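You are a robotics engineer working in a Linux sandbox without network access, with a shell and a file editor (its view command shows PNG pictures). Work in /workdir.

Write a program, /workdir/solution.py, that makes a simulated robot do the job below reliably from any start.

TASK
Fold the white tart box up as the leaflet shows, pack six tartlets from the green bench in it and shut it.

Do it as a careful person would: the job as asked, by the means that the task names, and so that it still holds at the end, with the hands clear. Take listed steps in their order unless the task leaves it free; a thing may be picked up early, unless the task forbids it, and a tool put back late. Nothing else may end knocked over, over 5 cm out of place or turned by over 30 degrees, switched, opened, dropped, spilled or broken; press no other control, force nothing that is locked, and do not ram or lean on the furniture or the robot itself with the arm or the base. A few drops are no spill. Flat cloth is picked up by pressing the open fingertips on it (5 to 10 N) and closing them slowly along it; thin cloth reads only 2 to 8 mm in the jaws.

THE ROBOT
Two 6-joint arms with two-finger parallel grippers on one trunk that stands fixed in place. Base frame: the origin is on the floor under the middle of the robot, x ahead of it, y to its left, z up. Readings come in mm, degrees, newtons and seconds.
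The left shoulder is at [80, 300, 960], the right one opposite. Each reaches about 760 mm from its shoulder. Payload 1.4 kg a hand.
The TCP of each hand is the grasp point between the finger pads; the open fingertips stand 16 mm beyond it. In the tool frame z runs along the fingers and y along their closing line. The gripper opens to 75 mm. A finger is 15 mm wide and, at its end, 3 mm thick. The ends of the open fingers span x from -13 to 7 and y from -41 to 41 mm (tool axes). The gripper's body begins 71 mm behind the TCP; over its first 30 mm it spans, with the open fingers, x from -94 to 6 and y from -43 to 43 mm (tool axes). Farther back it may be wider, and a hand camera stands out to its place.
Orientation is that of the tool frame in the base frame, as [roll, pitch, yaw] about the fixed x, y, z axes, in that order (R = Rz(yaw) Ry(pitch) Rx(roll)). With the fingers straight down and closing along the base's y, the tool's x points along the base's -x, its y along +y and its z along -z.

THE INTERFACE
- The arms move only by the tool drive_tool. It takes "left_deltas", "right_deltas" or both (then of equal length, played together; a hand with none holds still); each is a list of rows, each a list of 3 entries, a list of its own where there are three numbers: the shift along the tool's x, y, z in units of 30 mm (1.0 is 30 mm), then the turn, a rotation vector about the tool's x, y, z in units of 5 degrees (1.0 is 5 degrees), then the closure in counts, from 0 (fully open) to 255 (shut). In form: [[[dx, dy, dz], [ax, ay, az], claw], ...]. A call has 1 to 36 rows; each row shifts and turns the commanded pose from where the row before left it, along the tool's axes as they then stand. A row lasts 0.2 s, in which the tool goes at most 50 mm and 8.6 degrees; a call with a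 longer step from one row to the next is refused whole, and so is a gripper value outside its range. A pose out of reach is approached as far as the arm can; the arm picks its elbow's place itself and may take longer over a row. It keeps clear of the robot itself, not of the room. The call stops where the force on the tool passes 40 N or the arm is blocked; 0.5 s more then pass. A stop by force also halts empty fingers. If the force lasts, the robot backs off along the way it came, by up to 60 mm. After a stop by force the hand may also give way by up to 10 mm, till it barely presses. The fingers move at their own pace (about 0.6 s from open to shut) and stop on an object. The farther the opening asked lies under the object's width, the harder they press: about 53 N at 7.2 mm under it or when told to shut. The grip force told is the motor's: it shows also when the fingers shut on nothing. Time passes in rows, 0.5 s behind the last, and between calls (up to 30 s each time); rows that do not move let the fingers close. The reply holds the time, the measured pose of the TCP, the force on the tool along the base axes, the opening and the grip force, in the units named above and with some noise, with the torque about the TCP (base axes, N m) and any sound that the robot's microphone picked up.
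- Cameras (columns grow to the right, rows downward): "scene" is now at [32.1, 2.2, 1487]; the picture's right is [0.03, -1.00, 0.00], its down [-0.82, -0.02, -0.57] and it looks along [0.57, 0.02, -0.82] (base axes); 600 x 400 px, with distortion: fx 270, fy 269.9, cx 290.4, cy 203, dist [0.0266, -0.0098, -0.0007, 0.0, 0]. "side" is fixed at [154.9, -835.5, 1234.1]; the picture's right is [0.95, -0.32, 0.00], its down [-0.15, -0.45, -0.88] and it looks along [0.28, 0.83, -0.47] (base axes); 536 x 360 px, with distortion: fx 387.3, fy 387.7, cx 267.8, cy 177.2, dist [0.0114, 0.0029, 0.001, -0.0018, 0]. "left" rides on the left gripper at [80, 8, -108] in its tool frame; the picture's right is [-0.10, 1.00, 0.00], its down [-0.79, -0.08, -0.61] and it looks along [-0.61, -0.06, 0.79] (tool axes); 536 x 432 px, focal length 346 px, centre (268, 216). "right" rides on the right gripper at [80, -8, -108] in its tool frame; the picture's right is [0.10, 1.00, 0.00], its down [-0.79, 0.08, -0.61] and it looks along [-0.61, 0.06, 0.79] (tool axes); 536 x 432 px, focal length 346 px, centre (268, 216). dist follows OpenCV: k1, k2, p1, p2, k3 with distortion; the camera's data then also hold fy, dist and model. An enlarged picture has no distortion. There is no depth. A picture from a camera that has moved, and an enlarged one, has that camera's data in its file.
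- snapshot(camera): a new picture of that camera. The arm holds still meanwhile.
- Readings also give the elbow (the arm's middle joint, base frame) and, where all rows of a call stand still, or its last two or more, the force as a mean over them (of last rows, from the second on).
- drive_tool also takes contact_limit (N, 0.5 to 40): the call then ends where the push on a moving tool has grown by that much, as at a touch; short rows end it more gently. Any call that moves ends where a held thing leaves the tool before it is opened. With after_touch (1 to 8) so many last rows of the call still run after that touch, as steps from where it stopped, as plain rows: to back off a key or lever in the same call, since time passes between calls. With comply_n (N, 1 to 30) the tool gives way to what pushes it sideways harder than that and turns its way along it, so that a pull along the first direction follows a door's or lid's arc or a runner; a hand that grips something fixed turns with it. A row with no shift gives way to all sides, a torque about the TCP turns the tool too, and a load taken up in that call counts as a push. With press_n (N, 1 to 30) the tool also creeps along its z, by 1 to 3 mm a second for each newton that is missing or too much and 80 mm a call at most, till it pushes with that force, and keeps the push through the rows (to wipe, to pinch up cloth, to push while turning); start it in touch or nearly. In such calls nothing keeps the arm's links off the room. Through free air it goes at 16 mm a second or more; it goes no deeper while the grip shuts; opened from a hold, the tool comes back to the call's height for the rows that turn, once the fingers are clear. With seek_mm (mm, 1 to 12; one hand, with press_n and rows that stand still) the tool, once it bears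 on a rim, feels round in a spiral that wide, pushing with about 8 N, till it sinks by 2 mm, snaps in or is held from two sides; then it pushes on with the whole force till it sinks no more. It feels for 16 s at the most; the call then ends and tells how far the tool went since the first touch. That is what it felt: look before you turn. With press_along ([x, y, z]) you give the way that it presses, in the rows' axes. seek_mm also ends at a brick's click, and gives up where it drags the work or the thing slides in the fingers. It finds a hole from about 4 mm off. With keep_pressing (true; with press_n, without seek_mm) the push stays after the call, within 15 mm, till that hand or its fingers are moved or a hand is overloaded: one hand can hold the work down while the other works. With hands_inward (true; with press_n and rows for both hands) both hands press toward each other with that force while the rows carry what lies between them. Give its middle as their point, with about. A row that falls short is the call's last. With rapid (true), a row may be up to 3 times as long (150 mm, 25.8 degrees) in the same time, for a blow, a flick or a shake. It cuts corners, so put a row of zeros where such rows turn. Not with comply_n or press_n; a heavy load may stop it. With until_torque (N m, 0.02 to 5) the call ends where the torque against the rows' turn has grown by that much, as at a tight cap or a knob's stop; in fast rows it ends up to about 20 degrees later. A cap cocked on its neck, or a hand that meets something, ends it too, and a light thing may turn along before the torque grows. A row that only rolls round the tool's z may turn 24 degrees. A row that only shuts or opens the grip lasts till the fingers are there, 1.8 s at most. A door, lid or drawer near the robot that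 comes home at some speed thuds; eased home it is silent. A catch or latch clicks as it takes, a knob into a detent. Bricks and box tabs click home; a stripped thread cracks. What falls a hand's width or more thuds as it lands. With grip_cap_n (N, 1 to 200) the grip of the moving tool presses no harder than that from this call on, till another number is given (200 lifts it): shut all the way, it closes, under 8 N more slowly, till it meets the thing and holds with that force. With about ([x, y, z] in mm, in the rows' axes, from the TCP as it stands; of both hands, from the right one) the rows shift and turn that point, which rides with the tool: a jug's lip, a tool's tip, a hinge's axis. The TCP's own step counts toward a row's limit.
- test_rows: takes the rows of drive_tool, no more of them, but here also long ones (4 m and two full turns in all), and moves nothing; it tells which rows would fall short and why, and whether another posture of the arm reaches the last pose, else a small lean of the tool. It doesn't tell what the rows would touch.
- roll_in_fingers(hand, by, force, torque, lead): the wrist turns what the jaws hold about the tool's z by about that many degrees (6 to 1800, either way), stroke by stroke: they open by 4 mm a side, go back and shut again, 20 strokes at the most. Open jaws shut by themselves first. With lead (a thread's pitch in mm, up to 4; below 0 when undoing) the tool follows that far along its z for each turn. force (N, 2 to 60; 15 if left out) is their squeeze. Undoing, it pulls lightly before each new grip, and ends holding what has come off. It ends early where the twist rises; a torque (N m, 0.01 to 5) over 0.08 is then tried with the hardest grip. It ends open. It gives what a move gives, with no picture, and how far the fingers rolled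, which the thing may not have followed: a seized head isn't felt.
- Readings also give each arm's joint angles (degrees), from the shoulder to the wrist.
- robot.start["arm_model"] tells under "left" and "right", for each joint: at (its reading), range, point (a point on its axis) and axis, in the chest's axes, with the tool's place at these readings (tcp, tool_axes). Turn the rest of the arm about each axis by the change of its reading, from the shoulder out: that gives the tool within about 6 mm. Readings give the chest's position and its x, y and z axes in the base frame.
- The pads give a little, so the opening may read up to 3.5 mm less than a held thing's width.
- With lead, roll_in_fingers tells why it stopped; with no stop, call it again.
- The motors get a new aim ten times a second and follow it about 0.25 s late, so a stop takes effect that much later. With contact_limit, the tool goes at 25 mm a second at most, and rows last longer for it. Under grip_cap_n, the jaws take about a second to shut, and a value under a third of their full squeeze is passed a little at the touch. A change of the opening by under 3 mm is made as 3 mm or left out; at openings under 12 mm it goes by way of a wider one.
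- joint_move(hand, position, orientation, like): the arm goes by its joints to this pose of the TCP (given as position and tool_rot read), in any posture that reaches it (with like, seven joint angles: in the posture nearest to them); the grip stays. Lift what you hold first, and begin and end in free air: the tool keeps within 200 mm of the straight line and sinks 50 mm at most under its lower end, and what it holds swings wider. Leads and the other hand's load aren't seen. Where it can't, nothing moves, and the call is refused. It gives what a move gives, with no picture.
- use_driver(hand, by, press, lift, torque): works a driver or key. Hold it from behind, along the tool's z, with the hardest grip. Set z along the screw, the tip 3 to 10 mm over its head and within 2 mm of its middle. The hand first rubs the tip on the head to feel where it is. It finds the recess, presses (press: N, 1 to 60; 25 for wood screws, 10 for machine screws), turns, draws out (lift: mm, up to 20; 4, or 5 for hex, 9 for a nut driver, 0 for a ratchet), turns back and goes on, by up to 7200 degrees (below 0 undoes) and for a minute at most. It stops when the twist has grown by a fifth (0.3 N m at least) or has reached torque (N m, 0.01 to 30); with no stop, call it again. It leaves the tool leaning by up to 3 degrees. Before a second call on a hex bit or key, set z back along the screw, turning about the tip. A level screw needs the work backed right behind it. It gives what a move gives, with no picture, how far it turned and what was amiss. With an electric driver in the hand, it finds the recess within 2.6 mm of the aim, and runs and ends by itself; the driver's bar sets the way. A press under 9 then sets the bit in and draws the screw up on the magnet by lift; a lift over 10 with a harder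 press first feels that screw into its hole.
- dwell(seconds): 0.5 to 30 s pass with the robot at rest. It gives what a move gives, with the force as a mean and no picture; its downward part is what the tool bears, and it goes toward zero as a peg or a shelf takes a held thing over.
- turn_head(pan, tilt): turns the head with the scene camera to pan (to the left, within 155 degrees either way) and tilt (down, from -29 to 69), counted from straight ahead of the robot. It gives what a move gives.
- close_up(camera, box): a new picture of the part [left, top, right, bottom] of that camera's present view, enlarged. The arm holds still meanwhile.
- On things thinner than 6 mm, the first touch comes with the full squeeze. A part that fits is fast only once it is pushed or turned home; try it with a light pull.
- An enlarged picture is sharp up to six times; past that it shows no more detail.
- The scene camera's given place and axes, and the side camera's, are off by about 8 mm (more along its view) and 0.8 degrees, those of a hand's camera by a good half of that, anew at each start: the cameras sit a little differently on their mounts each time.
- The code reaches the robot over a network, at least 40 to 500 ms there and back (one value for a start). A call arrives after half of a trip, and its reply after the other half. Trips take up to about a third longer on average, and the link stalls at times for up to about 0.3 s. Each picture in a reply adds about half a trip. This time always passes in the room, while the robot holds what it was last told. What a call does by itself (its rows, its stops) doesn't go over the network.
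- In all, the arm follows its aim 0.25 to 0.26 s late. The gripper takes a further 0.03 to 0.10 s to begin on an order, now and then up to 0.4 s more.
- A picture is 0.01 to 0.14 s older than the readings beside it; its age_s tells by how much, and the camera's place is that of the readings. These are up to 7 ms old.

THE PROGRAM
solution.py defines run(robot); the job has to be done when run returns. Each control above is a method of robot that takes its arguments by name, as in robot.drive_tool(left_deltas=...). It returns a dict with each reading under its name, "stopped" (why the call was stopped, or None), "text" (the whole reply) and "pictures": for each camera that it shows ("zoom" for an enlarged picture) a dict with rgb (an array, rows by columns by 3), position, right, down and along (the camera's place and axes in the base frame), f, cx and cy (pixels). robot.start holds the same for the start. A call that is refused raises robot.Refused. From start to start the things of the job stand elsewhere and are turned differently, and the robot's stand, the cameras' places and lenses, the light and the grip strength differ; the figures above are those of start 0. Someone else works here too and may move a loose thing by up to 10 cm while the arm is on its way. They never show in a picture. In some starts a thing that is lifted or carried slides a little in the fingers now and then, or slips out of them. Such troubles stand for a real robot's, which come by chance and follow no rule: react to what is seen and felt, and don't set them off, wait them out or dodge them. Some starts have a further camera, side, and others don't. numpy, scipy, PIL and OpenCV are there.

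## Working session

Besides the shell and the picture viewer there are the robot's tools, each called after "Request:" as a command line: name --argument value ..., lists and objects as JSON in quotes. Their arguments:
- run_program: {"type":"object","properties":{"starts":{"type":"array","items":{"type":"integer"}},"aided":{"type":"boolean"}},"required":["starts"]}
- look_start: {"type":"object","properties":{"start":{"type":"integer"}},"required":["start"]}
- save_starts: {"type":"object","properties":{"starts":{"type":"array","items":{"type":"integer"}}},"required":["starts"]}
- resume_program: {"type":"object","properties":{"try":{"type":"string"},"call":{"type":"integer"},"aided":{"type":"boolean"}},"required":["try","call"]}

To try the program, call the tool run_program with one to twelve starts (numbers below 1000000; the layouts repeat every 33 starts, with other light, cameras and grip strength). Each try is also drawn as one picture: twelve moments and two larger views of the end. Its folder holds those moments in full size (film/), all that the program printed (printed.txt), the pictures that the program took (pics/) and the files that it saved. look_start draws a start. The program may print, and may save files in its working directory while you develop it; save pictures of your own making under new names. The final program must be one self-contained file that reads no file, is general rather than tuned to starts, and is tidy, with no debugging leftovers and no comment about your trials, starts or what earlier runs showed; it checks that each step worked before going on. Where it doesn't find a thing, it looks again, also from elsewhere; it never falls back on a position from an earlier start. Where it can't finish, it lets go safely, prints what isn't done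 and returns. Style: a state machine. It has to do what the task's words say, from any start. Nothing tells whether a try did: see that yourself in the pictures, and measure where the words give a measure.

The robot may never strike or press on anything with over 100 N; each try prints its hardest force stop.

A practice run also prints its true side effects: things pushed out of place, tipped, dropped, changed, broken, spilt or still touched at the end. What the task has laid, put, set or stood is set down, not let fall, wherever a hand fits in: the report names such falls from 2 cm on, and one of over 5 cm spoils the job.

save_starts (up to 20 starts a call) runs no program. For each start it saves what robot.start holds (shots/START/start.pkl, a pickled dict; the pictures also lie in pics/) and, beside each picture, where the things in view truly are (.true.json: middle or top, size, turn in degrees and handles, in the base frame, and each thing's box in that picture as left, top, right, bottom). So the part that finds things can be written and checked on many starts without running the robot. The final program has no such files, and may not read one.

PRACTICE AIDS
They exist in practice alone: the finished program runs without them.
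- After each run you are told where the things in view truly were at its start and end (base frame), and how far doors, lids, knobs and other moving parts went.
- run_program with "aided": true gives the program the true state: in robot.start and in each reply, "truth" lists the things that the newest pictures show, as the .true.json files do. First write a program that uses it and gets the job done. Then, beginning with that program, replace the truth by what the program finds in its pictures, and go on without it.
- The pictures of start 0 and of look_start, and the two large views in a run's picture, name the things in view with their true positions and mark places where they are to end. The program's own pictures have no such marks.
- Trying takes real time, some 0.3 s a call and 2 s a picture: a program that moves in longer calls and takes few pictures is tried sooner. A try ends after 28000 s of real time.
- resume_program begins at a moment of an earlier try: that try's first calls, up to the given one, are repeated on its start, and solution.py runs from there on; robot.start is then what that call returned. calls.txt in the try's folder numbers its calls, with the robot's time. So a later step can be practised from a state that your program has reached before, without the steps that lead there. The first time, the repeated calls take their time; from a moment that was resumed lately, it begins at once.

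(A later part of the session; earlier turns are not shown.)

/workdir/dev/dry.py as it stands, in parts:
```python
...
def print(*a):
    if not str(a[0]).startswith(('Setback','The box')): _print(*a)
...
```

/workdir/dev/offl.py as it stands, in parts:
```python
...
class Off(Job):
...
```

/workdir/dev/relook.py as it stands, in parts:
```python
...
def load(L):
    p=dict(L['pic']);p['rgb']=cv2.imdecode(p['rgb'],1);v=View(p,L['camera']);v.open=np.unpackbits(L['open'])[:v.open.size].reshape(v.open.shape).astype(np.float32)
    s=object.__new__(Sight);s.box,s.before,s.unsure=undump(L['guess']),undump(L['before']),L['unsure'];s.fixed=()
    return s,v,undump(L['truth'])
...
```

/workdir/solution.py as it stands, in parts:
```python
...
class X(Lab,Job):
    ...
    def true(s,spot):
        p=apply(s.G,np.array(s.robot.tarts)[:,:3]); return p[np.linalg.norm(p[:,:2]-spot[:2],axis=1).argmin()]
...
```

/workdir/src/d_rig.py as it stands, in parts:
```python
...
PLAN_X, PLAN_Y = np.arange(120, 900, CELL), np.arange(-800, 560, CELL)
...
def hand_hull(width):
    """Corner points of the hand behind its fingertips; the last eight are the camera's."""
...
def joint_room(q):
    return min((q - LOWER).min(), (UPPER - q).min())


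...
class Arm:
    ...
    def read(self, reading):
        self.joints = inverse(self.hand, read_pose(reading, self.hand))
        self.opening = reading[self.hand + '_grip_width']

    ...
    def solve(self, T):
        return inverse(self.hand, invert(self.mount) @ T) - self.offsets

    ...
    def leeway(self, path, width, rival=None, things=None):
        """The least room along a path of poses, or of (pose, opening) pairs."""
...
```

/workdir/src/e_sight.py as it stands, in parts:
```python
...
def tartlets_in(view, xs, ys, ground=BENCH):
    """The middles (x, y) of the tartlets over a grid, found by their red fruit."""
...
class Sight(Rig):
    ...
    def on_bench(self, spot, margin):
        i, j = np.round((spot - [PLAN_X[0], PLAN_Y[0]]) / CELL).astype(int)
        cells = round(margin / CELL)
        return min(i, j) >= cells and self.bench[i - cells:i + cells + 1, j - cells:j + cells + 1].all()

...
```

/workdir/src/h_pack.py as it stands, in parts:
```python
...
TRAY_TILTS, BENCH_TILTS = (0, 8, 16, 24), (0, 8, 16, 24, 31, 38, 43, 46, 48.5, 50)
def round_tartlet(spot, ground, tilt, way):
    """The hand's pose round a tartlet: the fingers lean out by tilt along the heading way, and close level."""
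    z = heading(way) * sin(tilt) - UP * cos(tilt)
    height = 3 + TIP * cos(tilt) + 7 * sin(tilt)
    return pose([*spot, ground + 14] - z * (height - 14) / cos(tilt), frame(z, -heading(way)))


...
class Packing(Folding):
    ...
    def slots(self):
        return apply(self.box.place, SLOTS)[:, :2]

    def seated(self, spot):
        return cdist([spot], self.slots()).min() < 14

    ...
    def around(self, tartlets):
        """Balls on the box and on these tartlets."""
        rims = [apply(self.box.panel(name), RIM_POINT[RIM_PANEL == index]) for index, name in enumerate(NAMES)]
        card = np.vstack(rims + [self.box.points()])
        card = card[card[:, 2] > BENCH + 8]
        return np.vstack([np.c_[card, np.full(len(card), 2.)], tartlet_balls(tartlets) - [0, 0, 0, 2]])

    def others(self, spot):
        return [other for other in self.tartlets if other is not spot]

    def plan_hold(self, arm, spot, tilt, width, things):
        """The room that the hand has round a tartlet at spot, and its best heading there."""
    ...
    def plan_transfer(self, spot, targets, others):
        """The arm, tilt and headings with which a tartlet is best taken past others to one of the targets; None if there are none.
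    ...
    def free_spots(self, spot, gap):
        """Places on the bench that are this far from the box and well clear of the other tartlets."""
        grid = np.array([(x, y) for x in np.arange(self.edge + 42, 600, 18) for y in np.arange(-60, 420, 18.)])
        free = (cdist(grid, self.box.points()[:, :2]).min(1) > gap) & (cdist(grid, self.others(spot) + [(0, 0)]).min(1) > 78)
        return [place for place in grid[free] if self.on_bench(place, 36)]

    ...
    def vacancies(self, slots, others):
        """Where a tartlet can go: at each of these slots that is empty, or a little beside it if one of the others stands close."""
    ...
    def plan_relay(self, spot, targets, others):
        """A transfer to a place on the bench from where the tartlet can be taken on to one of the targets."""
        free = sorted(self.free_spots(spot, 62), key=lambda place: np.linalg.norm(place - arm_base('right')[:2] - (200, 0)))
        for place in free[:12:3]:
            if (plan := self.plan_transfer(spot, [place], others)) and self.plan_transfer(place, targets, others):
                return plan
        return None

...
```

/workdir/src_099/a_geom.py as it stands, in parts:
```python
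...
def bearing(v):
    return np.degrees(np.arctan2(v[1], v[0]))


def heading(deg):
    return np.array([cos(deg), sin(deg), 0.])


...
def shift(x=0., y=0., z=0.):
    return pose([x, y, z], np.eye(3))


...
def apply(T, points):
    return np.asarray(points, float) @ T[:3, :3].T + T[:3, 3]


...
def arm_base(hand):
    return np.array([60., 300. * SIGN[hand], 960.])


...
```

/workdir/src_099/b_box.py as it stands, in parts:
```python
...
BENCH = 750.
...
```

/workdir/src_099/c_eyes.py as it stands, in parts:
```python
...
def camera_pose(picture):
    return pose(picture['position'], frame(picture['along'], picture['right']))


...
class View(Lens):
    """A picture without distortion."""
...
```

```bash
cd /workdir && cat src/i_shut.py
```

```text
# ------------------------------------------------------------------ shutting

SHUT = {'back wall': 89, 'lid': 91, 'flap': 88}
TILTED = {'back wall': 90, 'lid': 60}
AJAR = {'back wall': 50, 'lid': 38, 'flap': 66}
# Ways of a hand's inner fingertip: inward of a wall's crease, height, tilt, opening.
BACKING = [(-45, 70, 60, 0), (-20, 41, 60, 0), (-4, 39, 60, 0)]
TURN_UP = [(40, 72, 36, 29), (41, 68, 27, 29), (38, 64, 12, 36)]
PRESS_HOME = [(34, 62, 3, 44), (32, 58, 3, 44), (32, 51, 3, 44)]


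def lid_slope(box):
    return 180 - box.angles['back wall'] - box.angles['lid']


def over_the_lid(last):
    """The way of the fingertip that comes up from behind the lid and turns it to this angle."""
    return [(-205, 130, 45, 56), (-150, 80, 45, 56), (-80, 90, 45, 56)] + [
        (45 * sin(a) - 4.4 * cos(a), 49.6 + 45 * cos(a) + 4.4 * sin(a), 45, 56) for a in last * np.array([0, .21, .43, .64, .83, 1, 1])]


def from_front(box, name, point):
    """How far inward of the front crease, and how high, a point is that is given along a panel from its crease."""
    x, _, z = apply(invert(box.crease('front wall')) @ box.crease(name) @ spin([0, -1, 0], box.angles[name]), point)
    return np.array([-x, z])


def on_flap(box, angle):
    """Where a fingertip holds the flap at this angle."""
    return from_front(box.bent({'flap': angle}), 'flap', [27, 0, -CARD / 2])


def trailing(tip, width):
    """The point of a hand's way at which its outer fingertip is at tip."""
    return (*(tip + width * sin(45)), 45, width)


def lowering(box, tip):
    """The way on which the outer fingertip goes down with the lid, from tip to just over the front wall's top."""
    hinge = from_front(box, 'lid', [0, 0, 0])
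    radius = np.linalg.norm(tip - hinge)
    return [trailing(np.array([hinge[0] - np.sqrt(radius ** 2 - (z - hinge[1]) ** 2), z]), 30) for z in np.linspace(tip[1], 53, 8)]


class Shutting(Packing):
    """The right hand pushes the lid over. The left one, astride the lid's end, steers the flap in behind the front wall."""

    def tips(self, wall, points, choice):
        return [(self.box.crease(wall) @ leading_tip(*point, *choice), point[3]) for point in points]

    def plan_tips(self, arm, wall, points, rival=None):
        """Where along a wall, with which lean and which way round a hand best goes through these points."""
        def score(choice):
            room = arm.leeway(self.tips(wall, points, choice), None, rival)
            return min(room, 10) - .1 * abs(choice[1]) - .05 * abs(choice[0]) if room > 3 else None

        return best([(along, lean, flip) for along in (0, -30, 30) for lean in (0, -12, 12, -24, 24, -36, 36) for flip in (1, -1)],
                    score, 'shutting the lid')

    def plan_shut(self):
        """The right hand's way over the lid, the left one's way to back the front wall, and its choice for the flap."""
        way, tilted = over_the_lid(70 - max(self.box.angles['lid'], 0) / 5), self.box.bent(TILTED)
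        pushing = self.tips('back wall', way, self.plan_tips(self.right, 'back wall', way))
        backing = self.tips('front wall', BACKING, self.plan_tips(self.left, 'front wall', BACKING, self.right.sweep(pushing, None)))
        points = [trailing(on_flap(tilted, angle), 37) for angle in (10, 45, 120)] + lowering(tilted, on_flap(tilted, 115))[::7] + TURN_UP + PRESS_HOME
        return pushing, backing, self.plan_tips(self.left, 'front wall', points, self.right.sweep(pushing[-1:], None))

    def push_lid_over(self, pushing, backing):
        """Leaves the lid about 30 degrees open under one right fingertip, with the other one behind the back wall."""
        left, right, onward = self.left, self.right, -self.box.crease('back wall')[:3, 0]
        self.approach(left, backing[0][0], backing[1][0], 0)
        self.move(left, backing[2], step=6)
        self.reach(right, *pushing[0])
        self.expect(self.box.bent(AJAR), 'back wall', 'lid')
        self.move(right, pushing[1:3], step=15)
        self.move(right, pushing[3], step=15, push=2 * onward)
        self.move(left, left.aim, push=-2 * onward)
        self.track(right, pushing[4:], 7, step=8)
        self.move(right, right.aim, push=right.push - onward * (right.push @ onward - .5))
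        self.move(left, backing[0], push=(0, 0, 0), rest=0)
        self.show(right, 'over')
        self.box, self.before = self.box.bent(TILTED), None

    def slope_lid(self):
        """Brings the lid to a slope at which the flap can swing in over the front wall."""
        for _ in range(4):
            self.expect(self.box, *LID)
            self.look()
            slope = lid_slope(self.box)
            if 20 < slope < 36:
                return
            self.move(self.right, shift(z=np.clip((30 - slope) / 1.5, -8, 8)) @ self.right.aim, step=3)
        raise Setback('the lid does not stand as it should')

    def tuck_flap(self, choice):
        """Folds the flap under, and lowers the lid till the flap is behind the front wall."""
        left, box = self.left, self.box
        tips = [on_flap(box, angle) for angle in np.linspace(min(box.angles['flap'], 70) - 16, 112, 9)]
        (first, width), *arc = self.tips('front wall', [trailing(tip, 37) for tip in tips], choice)
        self.approach(left, first @ shift(z=-25), first, width, confirm=False)
        self.track(left, arc, 8, step=6, yielding=True)
        self.show(left, 'under')
        way = self.tips('front wall', lowering(box, tips[-1]), choice)
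        self.move(left, way[:1], yielding=True)
        self.track(left, way[1:], 10, step=6, rest=0, yielding=True)
        for _ in range(4):
            if left.pose[2, 3] - left.aim[2, 3] > 2.5:
                self.track(left, way[-1:], 10, yielding=True)
        self.show(left, 'tuck')
        if left.pose[2, 3] - left.aim[2, 3] > 7:
            raise Setback('the flap did not go in behind the front wall')
        for item in self.tips('front wall', TURN_UP, choice):
            self.track(left, [item], 10, step=8, yielding=True)
            self.show(left, 'turned')

    def press_home(self, choice):
        """Presses the lid down till it is level with the walls, and lets its crease settle there."""
        left = self.left
        *way, (near, width), (home, _) = self.tips('front wall', PRESS_HOME, choice)
        self.track(left, way + [(near, width)], 6, step=8, yielding=True)
        self.show(left, 'near')
        for depth in range(2, 26, 2):
            if left.pose[2, 3] < home[2, 3] + 1:
                break
            self.move(left, shift(z=-depth) @ near, yielding=True)
        self.show(left, 'pressed')
        self.take(self.robot.dwell(seconds=15))

    def press_lid(self):
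        """Finishes a lid whose flap is in."""
        choice = self.plan_tips(self.left, 'front wall', PRESS_HOME)
        (T, width), = self.tips('front wall', PRESS_HOME[:1], choice)
        self.approach(self.left, shift(z=60) @ T, shift(z=25) @ T, width)
        self.expect(self.box.bent(SHUT), *LID)
        self.press_home(choice)
        self.release(self.left)

    def shut(self):
        if lid_slope(self.box) < 15:
            return self.press_lid()
        if not self.ready(self.plan_shut, self.packing_places(), SIDES, tolerance=70, lift=0):
            return
        pushing, backing, choice = self.plan_shut()
        log('shut', choice)
        self.push_lid_over(pushing, backing)
        try:
            self.slope_lid()
            self.mark('lid')
            self.tuck_flap(choice)
            self.press_home(choice)
            self.move(self.right, self.right.aim @ shift(z=-50), push=(0, 0, 0), yielding=True)
            self.release(self.left)
        finally:
            self.box, self.before = self.box.bent(AJAR), None
            self.expect(self.box.bent(SHUT), *LID)

    def pack(self):
        """Packs where the box can also be shut."""
        def plan():
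            return self.plan_packing(), self.plan_shut()

        if any(map(self.in_tray, self.tartlets)) and alike(self.box.place, self.packed_at, 30):
            self.pack_next()
        elif self.ready(plan, self.packing_places(), SIDES, lift=0):
            self.packed_at = self.box.place
            self.pack_next()
```

```bash
cd /workdir && for d in runs/109_* runs/108_*; do echo $d $(stat -c '%y' $d/* | cut -c12-19 | sort | sed -n '1p;$p' | tr '\n' ' ') $(wc -l < $d/calls.txt); done; nproc; ls dev | tr '\n' ' '; grep -l "1\.7" dev/*.py | head
```

```text
runs/109_start102 00:00:00 05:45:46 542
runs/109_start104 00:00:00 05:43:09 517
runs/109_start105 00:00:00 05:47:47 644
runs/109_start107 00:00:00 05:46:32 607
runs/109_start108 00:00:00 05:43:50 548
runs/109_start109 00:00:00 05:45:38 579
runs/109_start111 00:00:00 05:48:25 677
runs/108_start105 00:00:00 05:28:40 1002
runs/108_start108 00:00:00 05:26:36 1002
2
ba.py boxm.py cal.py cal2.py dry.py e1.py e2.py e3.py e4.py e5.py e6.py edges.json exp_base.py f.sh feas.py feas2.py final.py fitflat.py fits.pkl gapfit.py gapfit2.py handeye.py handpic.py kin.py lab.py last.sh lib.py mk.sh mkr.py mont.py off.py offl.py rect.npy rect.py relook.py t.py t2.py tips.py tips2.py vis.py x.py x0.py x_normal.py x_pinch106.py dev/boxm.py
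dev/fitflat.py
```

```bash
cd /workdir && for d in runs/10[0-9]_*; do n=$(grep -c "grip_cap_n.\{0,3\}1\.7" $d/calls.txt 2>/dev/null); [ "$n" != 0 ] && echo $d $n; done; head -c 1500 runs/109_start104/calls.txt; tail -5 runs/109_start104/calls.txt | cut -c1-300
```

```text
1 1.7 s turn_head
2 1.8 s snapshot
3 2.0 s close_up
4 2.8 s close_up
5 3.2 s close_up
6 3.5 s close_up
7 5.1 s test_rows
8 8.8 s drive_tool
9 9.6 s joint_move
10 10.8 s dwell
11 10.9 s snapshot
12 11.7 s test_rows
13 13.7 s drive_tool
14 14.9 s dwell
15 15.0 s snapshot
16 15.9 s test_rows
17 20.2 s drive_tool
18 21.6 s dwell
19 21.7 s snapshot
20 22.6 s test_rows
21 26.4 s drive_tool
22 27.6 s dwell
23 27.7 s snapshot
24 28.6 s test_rows
25 30.1 s drive_tool
26 31.3 s dwell
27 31.4 s snapshot
28 31.7 s test_rows
29 35.3 s drive_tool
30 36.5 s dwell
31 36.7 s snapshot
32 37.0 s test_rows
33 41.6 s drive_tool
34 42.8 s dwell
35 43.0 s snapshot
36 43.4 s test_rows
37 48.8 s drive_tool
38 50.0 s dwell
39 50.1 s snapshot
40 50.5 s test_rows
41 52.1 s drive_tool
42 53.4 s dwell
43 53.5 s snapshot
44 53.9 s test_rows
45 57.3 s drive_tool
46 58.5 s dwell
47 58.6 s snapshot
48 59.0 s test_rows
49 63.7 s drive_tool
50 64.9 s dwell
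51 65.0 s snapshot
52 65.4 s test_rows
53 68.9 s drive_tool
54 70.2 s test_rows
55 75.7 s drive_tool
56 76.5 s joint_move
57 77.8 s dwell
58 77.9 s snapshot
59 79.4 s test_rows
60 82.1 s drive_tool
61 83.3 s dwell
62 83.4 s snapshot
63 85.2 s test_rows
64 87.9 s drive_tool
65 89.2 s dwell
66 89.3 s snapshot
67 91.7 s test_rows
68 93.1 s drive_tool
69 94.3 s dwell
70 94.5 s snapshot
71 96.3 s test_rows
72 98.1 s drive_tool
73 99.3 s dwell
74 99.5 s snapshot
75 99.8 s test_rows
76 101.5 s drive_tool
77 102.7 s dwell
78 102.8 s snapshot
79 103.2 s test_rows
80 1513 758.8 s drive_tool
514 760.2 s drive_tool
515 760.4 s test_rows
516 764.2 s drive_tool
517 765.1 s joint_move
```

```bash
cd /workdir && cat dev/offl.py; cat dev/dry.py | head -70; tail -25 runs/105_start4/log.txt | cut -c1-170; sed -n 95,168p src/a_geom.py
```

```text
# offline: a Job in the state of a mark, with a fake robot
import os;os.environ['OMP_NUM_THREADS']=os.environ['OPENBLAS_NUM_THREADS']='1'
import glob,sys,json,pickle,time,traceback,zlib
exec(''.join(open(f).read() for f in sorted(glob.glob('/workdir/src/[a-y]_*.py'))))
np.set_printoptions(precision=0,suppress=True,linewidth=200)
def log(*a):
    if a: print('   ',*[round(float(x),1) if isinstance(x,(float,np.floating)) else x for x in a])
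KINDS=('Arm','Box','Lens')
def undump(o):
    if isinstance(o,tuple) and len(o)==2 and isinstance(o[0],str) and o[0] in KINDS:
        x=object.__new__(globals()[o[0]]); x.__dict__.update({k:undump(v) for k,v in o[1].items()}); return x
    return o
class Fake:
    class Refused(Exception): pass
    def __getattr__(s,k): return lambda **kw:{'text':'every row is in reach'}
class Off(Job):
    def __init__(s,run,call):
        m=pickle.load(open(f'/workdir/runs/{run}/marks.pkl','rb'));s.calls=sorted(m)
        d=pickle.loads(zlib.decompress(m[call if call>0 else s.calls[call]][1]));s._truth=d.pop('_truth');s.__dict__.update({k:undump(v) for k,v in d.items()});s.robot=Fake()
    def send(s,arm,commands,**k): arm.joints=arm.goal.copy();arm.opening=max(arm.width,2.2)
    def jump(s,arm,T): arm.goal=arm.joints=arm.solve(T);arm.adrift=False
    def take(s,r):pass
    def show(s,*a):pass
    def note(s,*a):pass
    def mark(s,n):pass
    def report(s,*a):pass
    def confirm(s):pass
    def check_pinch(s,*a):pass
    def look(s,lifted=False): s.before,s.unsure=None,()
# kinematic dry run of the whole job over saved layouts: arms go where they are told, looks return what is expected
import os;os.environ['OMP_NUM_THREADS']=os.environ['OPENBLAS_NUM_THREADS']='1'
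import glob,sys,json,pickle,time,traceback
exec(''.join(open(f).read() for f in sorted(glob.glob('/workdir/src/[a-y]_*.py'))))
np.set_printoptions(precision=0,suppress=True,linewidth=200)
V='-v' in sys.argv
def log(*a):
    if not a: return
    if V: print('   ',*[round(float(x),1) if isinstance(x,(float,np.floating)) else x for x in a])
EDGE=json.load(open('/workdir/dev/edges.json'))
class Fake:
    class Refused(Exception): pass
    def __getattr__(s,k): return lambda **kw:{'text':'every row is in reach'}
class Dry(Job):
    def report(s,*a):pass
    def __init__(s,n,dx=0,seed=0):
        s.dx=dx;s.dice=np.random.default_rng(seed+n);s.seen=None;s.brought=0;r=Fake();r.start=pickle.load(open(f'/workdir/shots/{n}/start.pkl','rb'));super().__init__(r);s.n=n;s.rows=0;s.bad=[]
    def send(s,arm,commands,**k):
        arm.joints=arm.goal.copy();s.rows+=len(commands)+3
        if k.get('grip_cap_n')==15: s.hold=50
        if k.get('grip_cap_n')==200: s.hold=2.2
        if k.get('grip_cap_n')==5: s.clicks=2
        arm.opening=max(arm.width,getattr(s,'hold',2.2))
    def jump(s,arm,T): arm.goal=arm.joints=arm.solve(T);arm.adrift=False
    def take(s,r):pass
    def show(s,*a):pass
    def note(s,*a):pass
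    def sight_load(s,arm,foot):return foot
    def mark(s,n):log('@',n)
    def confirm(s):pass
    def check_pinch(s,*a):pass
    def find_tartlets(s):pass
    def sight_tartlet(s,arm,spot):return np.r_[spot,s.ground(spot)]
    def look(s,lifted=False):
        if s.before is not None and apart(s.before.place,s.box.place)[0]>3 and not lifted:
            s.brought+=1;s.box=s.box.moved(shift(*s.dice.normal(0,5,2))@s.box.place@spin(UP,s.dice.normal(0,2.2)))
        s.before,s.unsure=None,()
    def prise(s,name,*a):
        super().prise(name,*a);s.box=s.box.bent({name:max(s.box.angles[name],23)})
    def transfer(s,*a):
        super().transfer(*a);s.tartlets=[t if t is not a[2] else a[4].copy() for t in s.tartlets];s.moves.append(a[0].hand[0]+str(a[1])+('' if s.in_tray(a[4]) else 'b'))
    def trouble(s,e):
        s.bad.append((s.states()[s.state].goal,str(e),[f.name for f in traceback.extract_tb(e.__traceback__)][1:4]));raise SystemExit
    def survey(s):
        t=json.load(open(glob.glob(f'/workdir/shots/{s.n}/pics/*scene*.true.json')[0]));t=t if isinstance(t,list) else t.get('things',t)
        b=[x for x in t if x['name']=='white tart box'][0];s.box=Box(lying(*b['centre'][:2],b['yaw']));s.moves=[]
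        s.tartlets=[np.array(x['centre'][:2]) for x in t if x['name']=='tartlet'];s.edge,fence=EDGE[str(s.n)]
        s.edge+=s.dx;fence+=s.dx;s.box=s.box.moved(shift(s.dx)@s.box.place);s.tartlets=[t+[s.dx,0] for t in s.tartlets]
        s.left.fence=s.right.fence=np.where(np.abs(PLAN_Y-b['centre'][1])<230,fence,s.edge+550)
        s.bench=(PLAN_X[:,None]>s.edge)&(PLAN_X[:,None]<s.left.fence)&(PLAN_Y<480);s.surveyed=True
_print=print
def print(*a):
    if not str(a[0]).startswith(('Setback','The box')): _print(*a)
def one(a):
    n,dx,seed=(list(map(int,a.split(':')))+[0,0])[:3]
    s=Dry(n,dx,seed);t=time.time()
    try: s.work()
    except SystemExit: pass
    print(a,s.edge,f'{time.time()-t:.0f}s rows {s.rows} brought {s.brought}',' '.join(s.moves),s.bad or 'ok');sys.stdout.flush()
import multiprocessing as mp
jobs=[a for a in sys.argv[1:] if a[0].isdigit()] or [str(i) for i in range(20)]
if len(jobs)==1: one(jobs[0])
else:
    with mp.Pool(2) as p: p.map(one,jobs,1)
 conf811 0.36 [ 445. -141.] 177 e [ 1.  0. -1.] 
 load [12.2  0.4 20.7] [ 2.8 -1.5 -0. ]
   > set tart-tcp [  1.4   1.6 -12.8] in box [  59. -152.   13.] tilt 0.0 err [2.2 0.6 1. ] w 44.0 g 1.8
   > left tart-tcp [ -5.8   1.9 -86.3] in box [  58. -153.   10.] tilt 0.0 err [9.4 1.8 9.5] w 55.0 g 0.2
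 look824 0.36 [ 445. -141.] 177 e [ 1.  0. -1.] 
transfer right 0 [393.2  13.7] 43.3 [ 443.4 -172. ] -1.5
 sight [0.6 0.8 1.3]
  !! stopped in row 2 (right hand): the held thing left the tool; the commanded pose is now the measured one
   > picked tart-tcp [ -1.9  -1.2 -11.4] in box [  57. -152.   10.] tilt 0.0 err [0.8 0.4 1. ] w 43.6 g 2.5
 red 81.4
 conf844 0.36 [ 445. -141.] 177 e [ 1. -0. -1.] 
 load [ 0.7  0.4 20. ] [ 0.3  0.8 -0. ]
   > set tart-tcp [ -1.5  -0.3 -10.7] in box [-1. 30. 14.] tilt 0.0 err [0.8 1.4 0.9] w 43.6 g 2.0
   > left tart-tcp [ -4.6  -0.3 -70.3] in box [-1. 30. 13.] tilt 0.0 err [ 3.9  1.4 -2.5] w 54.8 g 0.0
 look855 0.36 [ 445. -141.] 177 e [ 1.  0. -1.] 
SETBACK no hand can bring another tartlet to the box ['pack:2161', 'pack_next:1997'] box[ 440. -144.] y177 t0 
 look857 0.36 [ 445. -141.] 177 e [ 1.  0. -1.] 
SETBACK no hand can bring another tartlet to the box ['pack:2161', 'pack_next:1997'] box[ 440. -144.] y177 t0 
 look859 0.36 [ 445. -141.] 177 e [ 1.  0. -1.] 
SETBACK no hand can bring another tartlet to the box ['pack:2161', 'pack_next:1997'] box[ 440. -144.] y177 t0 
 look861 0.36 [ 445. -141.] 177 e [ 1.  0. -1.] 
SETBACK no hand can bring another tartlet to the box ['pack:2161', 'pack_next:1997'] box[ 440. -144.] y177 t0 
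 look863 0.36 [ 445. -141.] 177 e [ 1.  0. -1.] 
SETBACK no hand can bring another tartlet to the box ['pack:2161', 'pack_next:1997'] box[ 440. -144.] y177 t0 
FAILED SystemExit('patience') ['trouble:2315']

def alike(A, B, tolerance):
    distance, angle = apart(A, B)
    return max(distance, 2.7 * angle) < tolerance


def blend(A, B, t):
    return pose(A[:3, 3] + t * (B[:3, 3] - A[:3, 3]), A[:3, :3] @ from_rotvec(t * rotvec(A[:3, :3].T @ B[:3, :3])))


# ------------------------------------------------------------------ the arms as their motors read them

SIGN = {'left': 1, 'right': -1}
LOWER = np.array([-148., -88, 25, -88, 2, -118])
UPPER = np.array([173., 118, 175, 88, 178, 118])
WRIST = np.array([-44., 0., -166.3])
UPPER_ARM, FOREARM, FOREARM_KINK, WRIST_LINK = 264., 252.2, 13.75, 74.
TIP = 16.


def arm_base(hand):
    return np.array([60., 300. * SIGN[hand], 960.])


def wrist_axes(sign, out, pitch, yaw):
    along = sin(pitch) * out + cos(pitch) * UP
    normal = sin(pitch) * UP - cos(pitch) * out
    return along, normal, turn(sign * normal, yaw - 90) @ frame(along, -normal)


def linkage(hand, q):
    """The tool's pose, and a point on each joint's axis with that axis."""
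    sign = SIGN[hand]
    out = heading(-sign * q[0])
    side = cross(UP, out)
    along, normal, R = wrist_axes(sign, out, q[1] + q[2] + q[3], q[4])
    R = R @ turn(UP, -sign * q[5])
    base = arm_base(hand)
    shoulder = base + 20 * out
    elbow = shoulder + UPPER_ARM * (sin(q[1]) * out + cos(q[1]) * UP)
    slope = q[1] + q[2] - FOREARM_KINK
    wrist = elbow + FOREARM * (sin(slope) * out + cos(slope) * UP)
    centre = wrist + WRIST_LINK * along
    return (pose(centre - R @ WRIST, R), np.array([base, shoulder, elbow, wrist, centre, centre]),
            np.array([-sign * UP, side, side, side, sign * normal, -sign * R[:, 2]]))


def forward(hand, q):
    return linkage(hand, q)[0]


def inverse(hand, T):
    """Joint angles for a pose; out of reach, the elbow's angle comes out negative."""
    sign, R = SIGN[hand], T[:3, :3]
    centre = apply(T, WRIST) - arm_base(hand)
    azimuth = bearing(centre)
    out = heading(azimuth)
    pitch = bearing([R[2, 2], R[:, 2] @ out]) % 360
    yaw = 90 + sign * np.degrees(np.arcsin(np.clip(R[:, 2] @ cross(UP, out), -1, 1)))
    along, _, unrolled = wrist_axes(sign, out, pitch, yaw)
    roll = -sign * bearing(unrolled.T @ R[:, 0])
    span = centre - 20 * out - WRIST_LINK * along
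    length, slope = np.linalg.norm(span), bearing([span[2], span @ out])
    if length > UPPER_ARM + FOREARM:
        return np.array([-sign * azimuth, slope, UPPER_ARM + FOREARM - length, 0, yaw, roll])
    bend = np.degrees(np.arccos(max((length ** 2 - UPPER_ARM ** 2 - FOREARM ** 2) / (2 * UPPER_ARM * FOREARM), -1)))
    lift = slope - bearing([UPPER_ARM + FOREARM * cos(bend), FOREARM * sin(bend)])
    return np.array([-sign * azimuth, lift, bend + FOREARM_KINK, pitch - lift - bend - FOREARM_KINK, yaw, roll])


def read_pose(reading, hand):
    return pose(reading[hand + '_position'], Rotation.from_euler('xyz', reading[hand + '_tool_rot'], degrees=True).as_matrix())
```

```bash
cd /workdir && cat > /tmp/far.py <<'E'
exec(open('/workdir/dev/offl.py').read())
s=Off('105_start4',-1)
print(s.calls,s.edge,np.round(s.tartlets),s.left.fence[[150,200,227,250]])
spot=max(s.tartlets,key=lambda t:t[0]);print(spot, s._truth[2])
arm=s.left;out=bearing(spot-arm_base('left')[:2])
np.set_printoptions(precision=1)
for tilt in (43,46,48.5,50,52,54,56):
  for sw in (-10,0,10):
    for back in range(-10,60,1):
        p=spot-back*heading(out)[:2]
        T=round_tartlet(p,BENCH,tilt,out+sw)
        if min(joint_room(arm.solve(shift(z=z)@T)) for z in (0,25,65))>1: break
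    print(tilt,sw,'deficit',back,'room',round(arm.leeway([shift(z=z)@T for z in (0,25,65)],68),1),'zmin',apply(T,hand_hull(68))[:,2].min().round(1),arm.solve(T))
E
python3 /tmp/far.py; python3 - <<'E'
import json,glob,numpy as np
for n in range(20):
    t=json.load(open(glob.glob(f'/workdir/shots/{n}/pics/*scene*.true.json')[0]));t=t if isinstance(t,list) else t.get('things',t)
    p=np.array([x['centre'][:2] for x in t if x['name']=='tartlet'])
    print(n,json.load(open('/workdir/dev/edges.json'))[str(n)],np.sort(np.minimum(np.linalg.norm(p-[60,300],axis=1),np.linalg.norm(p-[60,-300],axis=1))).round()[-3:],p[:,0].min().round(),p[:,0].max().round())
E
```

```text
[109, 202, 259, 304, 333, 386, 427, 462, 492, 536, 553, 602, 631] 348.0 [[719. 113.]
 [540. 183.]
 [636.  74.]
 [431.  65.]
 [543.  65.]
 [451. 178.]] [708. 704. 896. 896.]
[719. 113.] [[428.0, 64.0, 760.0, 0], [449.0, 178.0, 760.0, 0], [541.0, 63.0, 760.0, 0], [539.0, 182.0, 760.0, 0], [635.0, 71.0, 760.0, 0], [719.0, 111.0, 760.0, 0]]
43 -10 deficit 20 room 2.1 zmin 768.5 [14.3 77.4 35.8 23.4 80.6 -8.4]
43 0 deficit 18 room 2.3 zmin 768.5 [15.7 77.4 35.9 22.8 88.4  0. ]
43 10 deficit 20 room 2.0 zmin 768.5 [17.2 77.4 35.8 23.6 96.2  8.5]
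46 -10 deficit 8 room 1.7 zmin 761.2 [14.1 78.9 34.5 20.3 80.1 -8.1]
46 0 deficit 6 room 2.2 zmin 761.2 [15.8 78.8 34.7 19.6 88.4  0.1]
46 10 deficit 8 room 1.6 zmin 761.2 [17.4 78.9 34.4 20.4 96.8  8.2]
48.5 -10 deficit -1 room 2.6 zmin 755.1 [14.  79.9 34.  17.3 79.7 -7.7]
48.5 0 deficit -4 room 1.4 zmin 755.1 [15.8 80.4 33.1 17.1 88.5  0.1]
48.5 10 deficit -1 room 2.5 zmin 755.1 [17.5 79.9 33.9 17.4 97.2  7.9]
50 -10 deficit -7 room 1.3 zmin 751.4 [14.  81.  32.7 15.9 79.5 -7.5]
50 0 deficit -9 room 1.3 zmin 751.4 [15.8 80.8 33.2 15.1 88.5  0.1]
50 10 deficit -7 room 1.3 zmin 751.4 [17.5 81.  32.6 16.1 97.5  7.8]
52 -10 deficit -10 room -1.1 zmin 746.6 [13.9 79.7 36.8 11.2 79.2 -7.3]
52 0 deficit -10 room -1.1 zmin 746.6 [15.8 78.5 39.3  9.3 88.5  0.1]
52 10 deficit -10 room -1.1 zmin 746.6 [17.6 79.7 36.7 11.4 97.8  7.5]
54 -10 deficit -10 room -3.5 zmin 741.7 [13.8 77.5 42.7  5.5 78.9 -7. ]
54 0 deficit -10 room -3.5 zmin 741.7 [15.8 76.5 44.8  3.8 88.5  0.1]
54 10 deficit -10 room -3.5 zmin 741.7 [17.7 77.5 42.6  5.7 98.1  7.3]
56 -10 deficit -10 room -6.0 zmin 736.8 [13.7 76.  47.3  0.3 78.6 -6.7]
56 0 deficit -10 room -6.0 zmin 736.8 [15.8 75.1 49.2 -1.2 88.5  0.2]
56 10 deficit -10 room -6.0 zmin 736.8 [17.8 75.9 47.3  0.5 98.5  7. ]
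0 [298, 641] [429. 541. 561.] 388.0 619.0
1 [274, 648] [495. 564. 582.] 371.0 623.0
2 [338, 698] [468. 599. 620.] 429.0 674.0
3 [214, 681] [507. 520. 619.] 402.0 615.0
4 [338, 715] [536. 619. 686.] 428.0 719.0
5 [210, 603] [455. 530. 598.] 299.0 596.0
6 [266, 672] [441. 501. 570.] 357.0 615.0
7 [230, 651] [484. 544. 621.] 392.0 635.0
8 [274, 631] [457. 564. 574.] 369.0 622.0
9 [298, 652] [501. 574. 590.] 382.0 598.0
10 [202, 575] [353. 483. 509.] 304.0 553.0
11 [286, 650] [487. 553. 578.] 371.0 584.0
12 [250, 603] [439. 557. 563.] 358.0 605.0
13 [314, 680] [464. 558. 650.] 341.0 697.0
14 [202, 546] [399. 446. 543.] 290.0 560.0
15 [246, 627] [428. 511. 581.] 313.0 599.0
16 [190, 570] [429. 440. 481.] 268.0 467.0
17 [246, 602] [418. 497. 523.] 327.0 552.0
18 [246, 640] [453. 536. 617.] 293.0 604.0
19 [354, 711] [549. 599. 610.] 450.0 619.0
```

```bash
cd /workdir && cat > /tmp/far.py <<'E'
exec(open('/workdir/dev/offl.py').read())
s=Off('105_start4',-1)
far=np.array([719.,113.])
for d in (0,2,4,6,8,12):
    spot=far+[d,0]
    s.tartlets=[x for x in s.slots()[:5]]+[spot]
    t=s.vacancies(s.slots(),s.others(spot))
    things=s.around(s.others(spot))
    print(d,s.box.place[:2,3],t,[np.round(s.plan_hold(s.left,spot,k,68,things),1).tolist() for k in (46,48.5,50)])
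    free = sorted(s.free_spots(spot, 62), key=lambda place: np.linalg.norm(place - arm_base('right')[:2] - (200, 0)))
    for place in free[:12:3]:
        p=s.plan_transfer(spot,[place],s.others(spot));print('  ',place,p and p[1],bool(s.plan_transfer(place,t,s.others(spot))),np.round(s.plan_hold(s.left,place,48.5,47,things),1))
E
python3 /tmp/far.py; grep -n "^transfer" runs/105_start4/log.txt
```

```text
0 [ 445. -141.] [array([ 443., -172.])] [[-0.0, -15.8], [3.2, -15.8], [1.3, -15.8]]
   [390.  12.] 48.5 True [  3. -41.]
   [390.  30.] 48.5 True [  3. -39.]
   [426.  30.] 48.5 True [  3. -36.]
   [444.  30.] 48.5 True [  3. -35.]
2 [ 445. -141.] [array([ 443., -172.])] [[-5.5, -15.8], [3.2, -15.8], [1.3, -15.8]]
   [390.  12.] 48.5 True [  3. -41.]
   [390.  30.] 48.5 True [  3. -39.]
   [426.  30.] 48.5 True [  3. -36.]
   [444.  30.] 48.5 True [  3. -35.]
4 [ 445. -141.] [array([ 443., -172.])] [[-26.6, -15.8], [1.2, -15.8], [1.3, -15.8]]
   [390.  12.] 48.5 True [  3. -41.]
   [390.  30.] 48.5 True [  3. -39.]
   [426.  30.] 48.5 True [  3. -36.]
   [444.  30.] 48.5 True [  3. -35.]
6 [ 445. -141.] [array([ 443., -172.])] [[-28.5, -15.7], [-0.1, -25.7], [1.3, -15.7]]
   [390.  12.] 50 True [  3. -41.]
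   [390.  30.] 50 True [  3. -39.]
   [426.  30.] 50 True [  3. -36.]
   [444.  30.] 50 True [  3. -35.]
8 [ 445. -141.] [array([ 443., -172.])] [[-30.5, -15.7], [-3.2, -25.7], [1.3, -15.7]]
   [390.  12.] 50 True [  3. -41.]
   [390.  30.] 50 True [  3. -39.]
   [426.  30.] 50 True [  3. -36.]
   [444.  30.] 50 True [  3. -35.]
12 [ 445. -141.] [array([ 443., -172.])] [[-34.3, -15.6], [-25.6, -15.6], [-0.3, -25.6]]
   [390.  12.] None True [  3. -41.]
   [390.  30.] None True [  3. -39.]
   [426.  30.] None True [  3. -36.]
   [444.  30.] None True [  3. -35.]
158:transfer right 16 [430.9  65.2] 44.6 [ 500.3 -174.8] -4.1
168:transfer left 24 [543.3  65. ] -25.9 [ 389.5 -112. ] -101.3
178:transfer left 24 [451.1 178.5] -17.3 [ 386.4 -168.9] -25.2
188:transfer left 8 [539.9 183.1] -13.7 [390.  12.] -31.1
198:transfer right 16 [392.5  11.9] 43.2 [ 503.3 -118. ] 82.3
208:transfer left 38 [636.  74.] -21.4 [390.  12.] -41.1
218:transfer right 0 [393.2  13.7] 43.3 [ 443.4 -172. ] -1.5
```

```bash
cd /workdir && ls runs/105_start4 runs/105_start4/pics | tail -12; sed -n 1,60p src/c_eyes.py
```

```text
918_zoom.json
918_zoom.png
919_zoom.json
919_zoom.png
920_zoom.json
920_zoom.png
921_zoom.json
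921_zoom.png
922_zoom.json
922_zoom.png
924_zoom.json
924_zoom.png
# ------------------------------------------------------------------ seeing the box

NAMES = list(PANELS)
CARRIES = np.array([[other in hanging_on(name) for other in NAMES] for name in NAMES])
CHART_CORNER = np.array([-170, -200])
RIM_SPACING = 8.


def draw_chart():
    """The flat blank at a millimetre a cell; each cell holds the number of its panel, or -1."""
    chart = np.full((530, 340), -1, np.int16)
    for index, name in enumerate(NAMES):
        cv2.fillPoly(chart, [np.round((OUTLINES[name][:, :2] - CHART_CORNER) * 8).astype(np.int32)], index, shift=3)
    return chart


CHART = draw_chart()


def panel_at(points):
    cells = np.clip(points[..., :2] - CHART_CORNER + .5, 0, np.array(CHART.shape[::-1]) - 1).astype(int)
    return CHART[cells[..., 1], cells[..., 0]]


def rim_marks():
    """Points round each panel: the panel, the point, the way along the rim, the way out, and the panel across a crease."""
    marks = []
    for index, name in enumerate(NAMES):
        outline = OUTLINES[name]
        for a, b in zip(outline, np.roll(outline, -1, 0)):
            length, along = np.linalg.norm(b - a), unit(b - a)
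            out = cross(along, UP) * np.sign(cv2.contourArea(outline[:, :2].astype(np.float32), True))
            count = round((length - 4) / RIM_SPACING)
            for t in np.arange(count) + .5:
                point = a + along * (2 + t * (length - 4) / count)
                other = panel_at(point + 2 * out)
                joined = other >= 0 and (PANELS[name][0] == NAMES[other] or PANELS[NAMES[other]][0] == name)
                marks.append((index, point, along, out, other if joined else -1))
    return [np.array(column) for column in zip(*marks)]


RIM_PANEL, RIM_POINT, RIM_ALONG, RIM_OUT, RIM_JOINED = rim_marks()


def camera_pose(picture):
    return pose(picture['position'], frame(picture['along'], picture['right']))


def sample(image, uv):
    uv = np.asarray(uv, np.float32)
    flat = uv.reshape(-1, uv.shape[-2], 2)
    return cv2.remap(image, flat, None, cv2.INTER_LINEAR).reshape(uv.shape[:-1] + image.shape[2:])


def nudged(T, step):
    """A pose shifted and turned about its own origin, both along the base's axes."""
    return pose(T[:3, 3] + step[:3], from_rotvec(step[3:6]) @ T[:3, :3])


def offset(A, B):
```

View /workdir/runs/105_start4/pics/924_zoom.png

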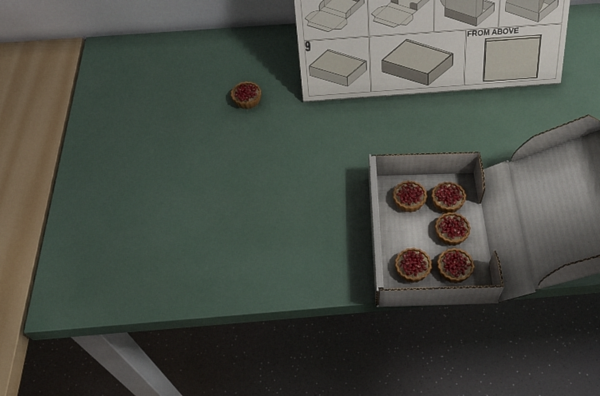

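```bash
cd /workdir && cat > /tmp/far.py <<'E'
exec(open('/workdir/dev/offl.py').read())
from PIL import Image
s=Off('105_start4',-1)
pic=json.load(open('runs/105_start4/pics/924_zoom.json'));pic['rgb']=np.array(Image.open('runs/105_start4/pics/924_zoom.png').convert('RGB'))
print(pic.keys())
view=View(pic,camera_pose(pic)@s.eye_errors['scene'])
xs, ys = np.arange(s.edge - 20, 800, 1.5), np.arange(-350, PLAN_Y[s.bench.any(0)].max(), 1.5)
sp=tartlets_in(view,xs,ys,BENCH+1);print(sp,[s.on_bench(x,0) for x in sp])
s.tartlets=[x for x in sp if s.on_bench(x,0)]
spot=max(s.tartlets,key=lambda t:t[0]);t=s.vacancies(s.slots(),s.others(spot));print(t,[s.seated(x) for x in s.tartlets])
things=s.around(s.others(spot))
for arm in s.left,s.right: print([np.round(s.plan_hold(arm,t[0],k,47,things),1).tolist() for k in TRAY_TILTS])
print(s.plan_relay(spot,t,s.others(spot)))
E
python3 /tmp/far.py
```

```text
dict_keys(['position', 'right', 'down', 'along', 'f', 'cx', 'cy', 'age_s', 'rgb'])
[array([719., 113.]), array([ 497., -174.]), array([ 504., -119.]), array([ 394., -110.]), array([ 389., -166.]), array([ 446., -170.])] [np.True_, np.True_, np.True_, np.True_, np.True_, np.True_]
[array([ 449., -115.])] [np.False_, np.True_, np.True_, np.True_, np.True_, np.True_]
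[[-43.8, 63.2], [-54.6, 63.2], [-31.8, -46.8], [1.8, -16.8]]
[[3.5, -4.6], [3.5, -4.6], [3.6, -4.6], [3.3, -4.6]]
(<__main__.Arm object at 0x7f69e4c3c6e0>, 48.5, array([719., 113.]), np.float64(-15.813492353172068), array([390.,  12.]), np.float64(-41.11209043916693))
```

```bash
cd /workdir && cat runs/105_*/log.txt runs/10[0-4]_*/log.txt runs/09[5-9]_*/log.txt 2>/dev/null | grep "^ red" | awk '{print int($2/5)*5}' | sort -n | uniq -c | tr '\n' ' '; echo; grep -n "" runs/105_start33/log.txt | sed -n '28,60p' | cut -c1-190
```

```text
      1 0       1 25       1 30       2 35       6 40       3 45       9 50       7 55       3 60       6 65       8 70       7 75      19 80      23 85      24 90       6 95 
28: look182 0.40 [ 379. -219.] 182 e [2. 1. 0.] fs=85(85) ffe=-1(-1) fbe=1(-1)
29:@183 folding the far side t=313/404
30: conf186 0.40 [ 379. -219.] 182 e [1. 1. 0.] 
31:   > press l tips [  34. -154.   -0.]  err [-0. -1. -0.] F [ 4. -6. 16.] w 0.0 g 37 box[ 376. -219.] y182 t0 
32: look192 0.39 [ 379. -220.] 182 e [1. 0. 0.] 
33:far front ear -0.9 (12, 86, 1, 0)
34:  ~moved [-87. -23.] drive_tool ['approach:1211', 'reach:958', 'travel:815']
35:   > pinch r tips [-100. -209.   27.]  err [ 0. -0. -4.] F [-6. -7. -3.] w 0.0 g 36 box[ 289. -242.] y154 t1 
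36:SETBACK the jaws did not close on the far front ear ['fold_front_ear:1515', 'fold_ear:1496', 'check_pinch:1232'] box[ 289. -242.] y154 t1 
37:  !! heard: thud
38:  ~moved [-114.   12.] drive_tool ['recover:2230', 'let_go:1227']
39:  ~moved [50. -5.] test_rows ['reach:958', 'travel:814', 'passable:715']
40: look208 -0.20 [ 393. -253.] 179 e [158. -17.  27.] ns=80(87)
41: look209 -0.20 [ 381. -227.] 179 e [146.   8.  27.] fw=10(1) iw=-11(0) ns=81(87)
42: look210 -0.27 [ 388. -333.] 180 e [153. -98.  27.] ns=80(87)
43: look211 -0.20 [ 392. -352.] 180 e [ 157. -116.   27.] fw=-10(1) ns=79(87)
44: look212 -0.11 [654. -56.] 220 e [419. 179. -28.] ns=80(87)
45: look213 -0.12 [683. -54.] 222 e [448. 181. -27.] fw=37(1) iw=26(0) ns=80(87)
46:SETBACK the box cannot be made out ['observe:2215', 'look:1163'] box[ 233. -235.] y25 t162 
47: look214 -0.20 [ 393. -254.] 179 e [158. -19.  27.] ns=79(87)
48: look215 -0.21 [ 381. -228.] 179 e [146.   7.  27.] fw=10(1) iw=-11(0) ns=81(87)
49: look216 -0.27 [ 388. -346.] 180 e [ 154. -111.   27.] ns=80(87)
50: look217 -0.21 [ 392. -352.] 180 e [ 157. -116.   27.] fw=-11(1) ns=80(87)
51: look218 -0.12 [654. -56.] 219 e [419. 179. -28.] ns=81(87)
52: look219 -0.12 [683. -53.] 222 e [448. 182. -27.] fw=35(1) iw=22(0) ns=80(87)
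53:SETBACK the box cannot be made out ['observe:2215', 'look:1163'] box[ 233. -235.] y25 t162 
54: look220 -0.20 [ 393. -248.] 179 e [158. -13.  27.] ns=79(87)
55: look221 -0.21 [ 381. -227.] 179 e [146.   8.  27.] fw=16(1) iw=10(0) ns=81(87)
56: look222 -0.27 [ 388. -332.] 180 e [153. -97.  27.] ns=80(87)
57: look223 -0.21 [ 392. -352.] 180 e [ 157. -117.   27.] fw=-10(1) ns=80(87)
58: look224 -0.28 [ 404. -492.] 182 e [ 170. -257.   27.] ns=80(87)
59: look225 -0.25 [ 395. -505.] 183 e [ 161. -270.   27.] fw=23(1) iw=36(0) ns=80(87)
60:SETBACK the box cannot be made out ['observe:2215', 'look:1163'] box[ 233. -235.] y25 t162 
```

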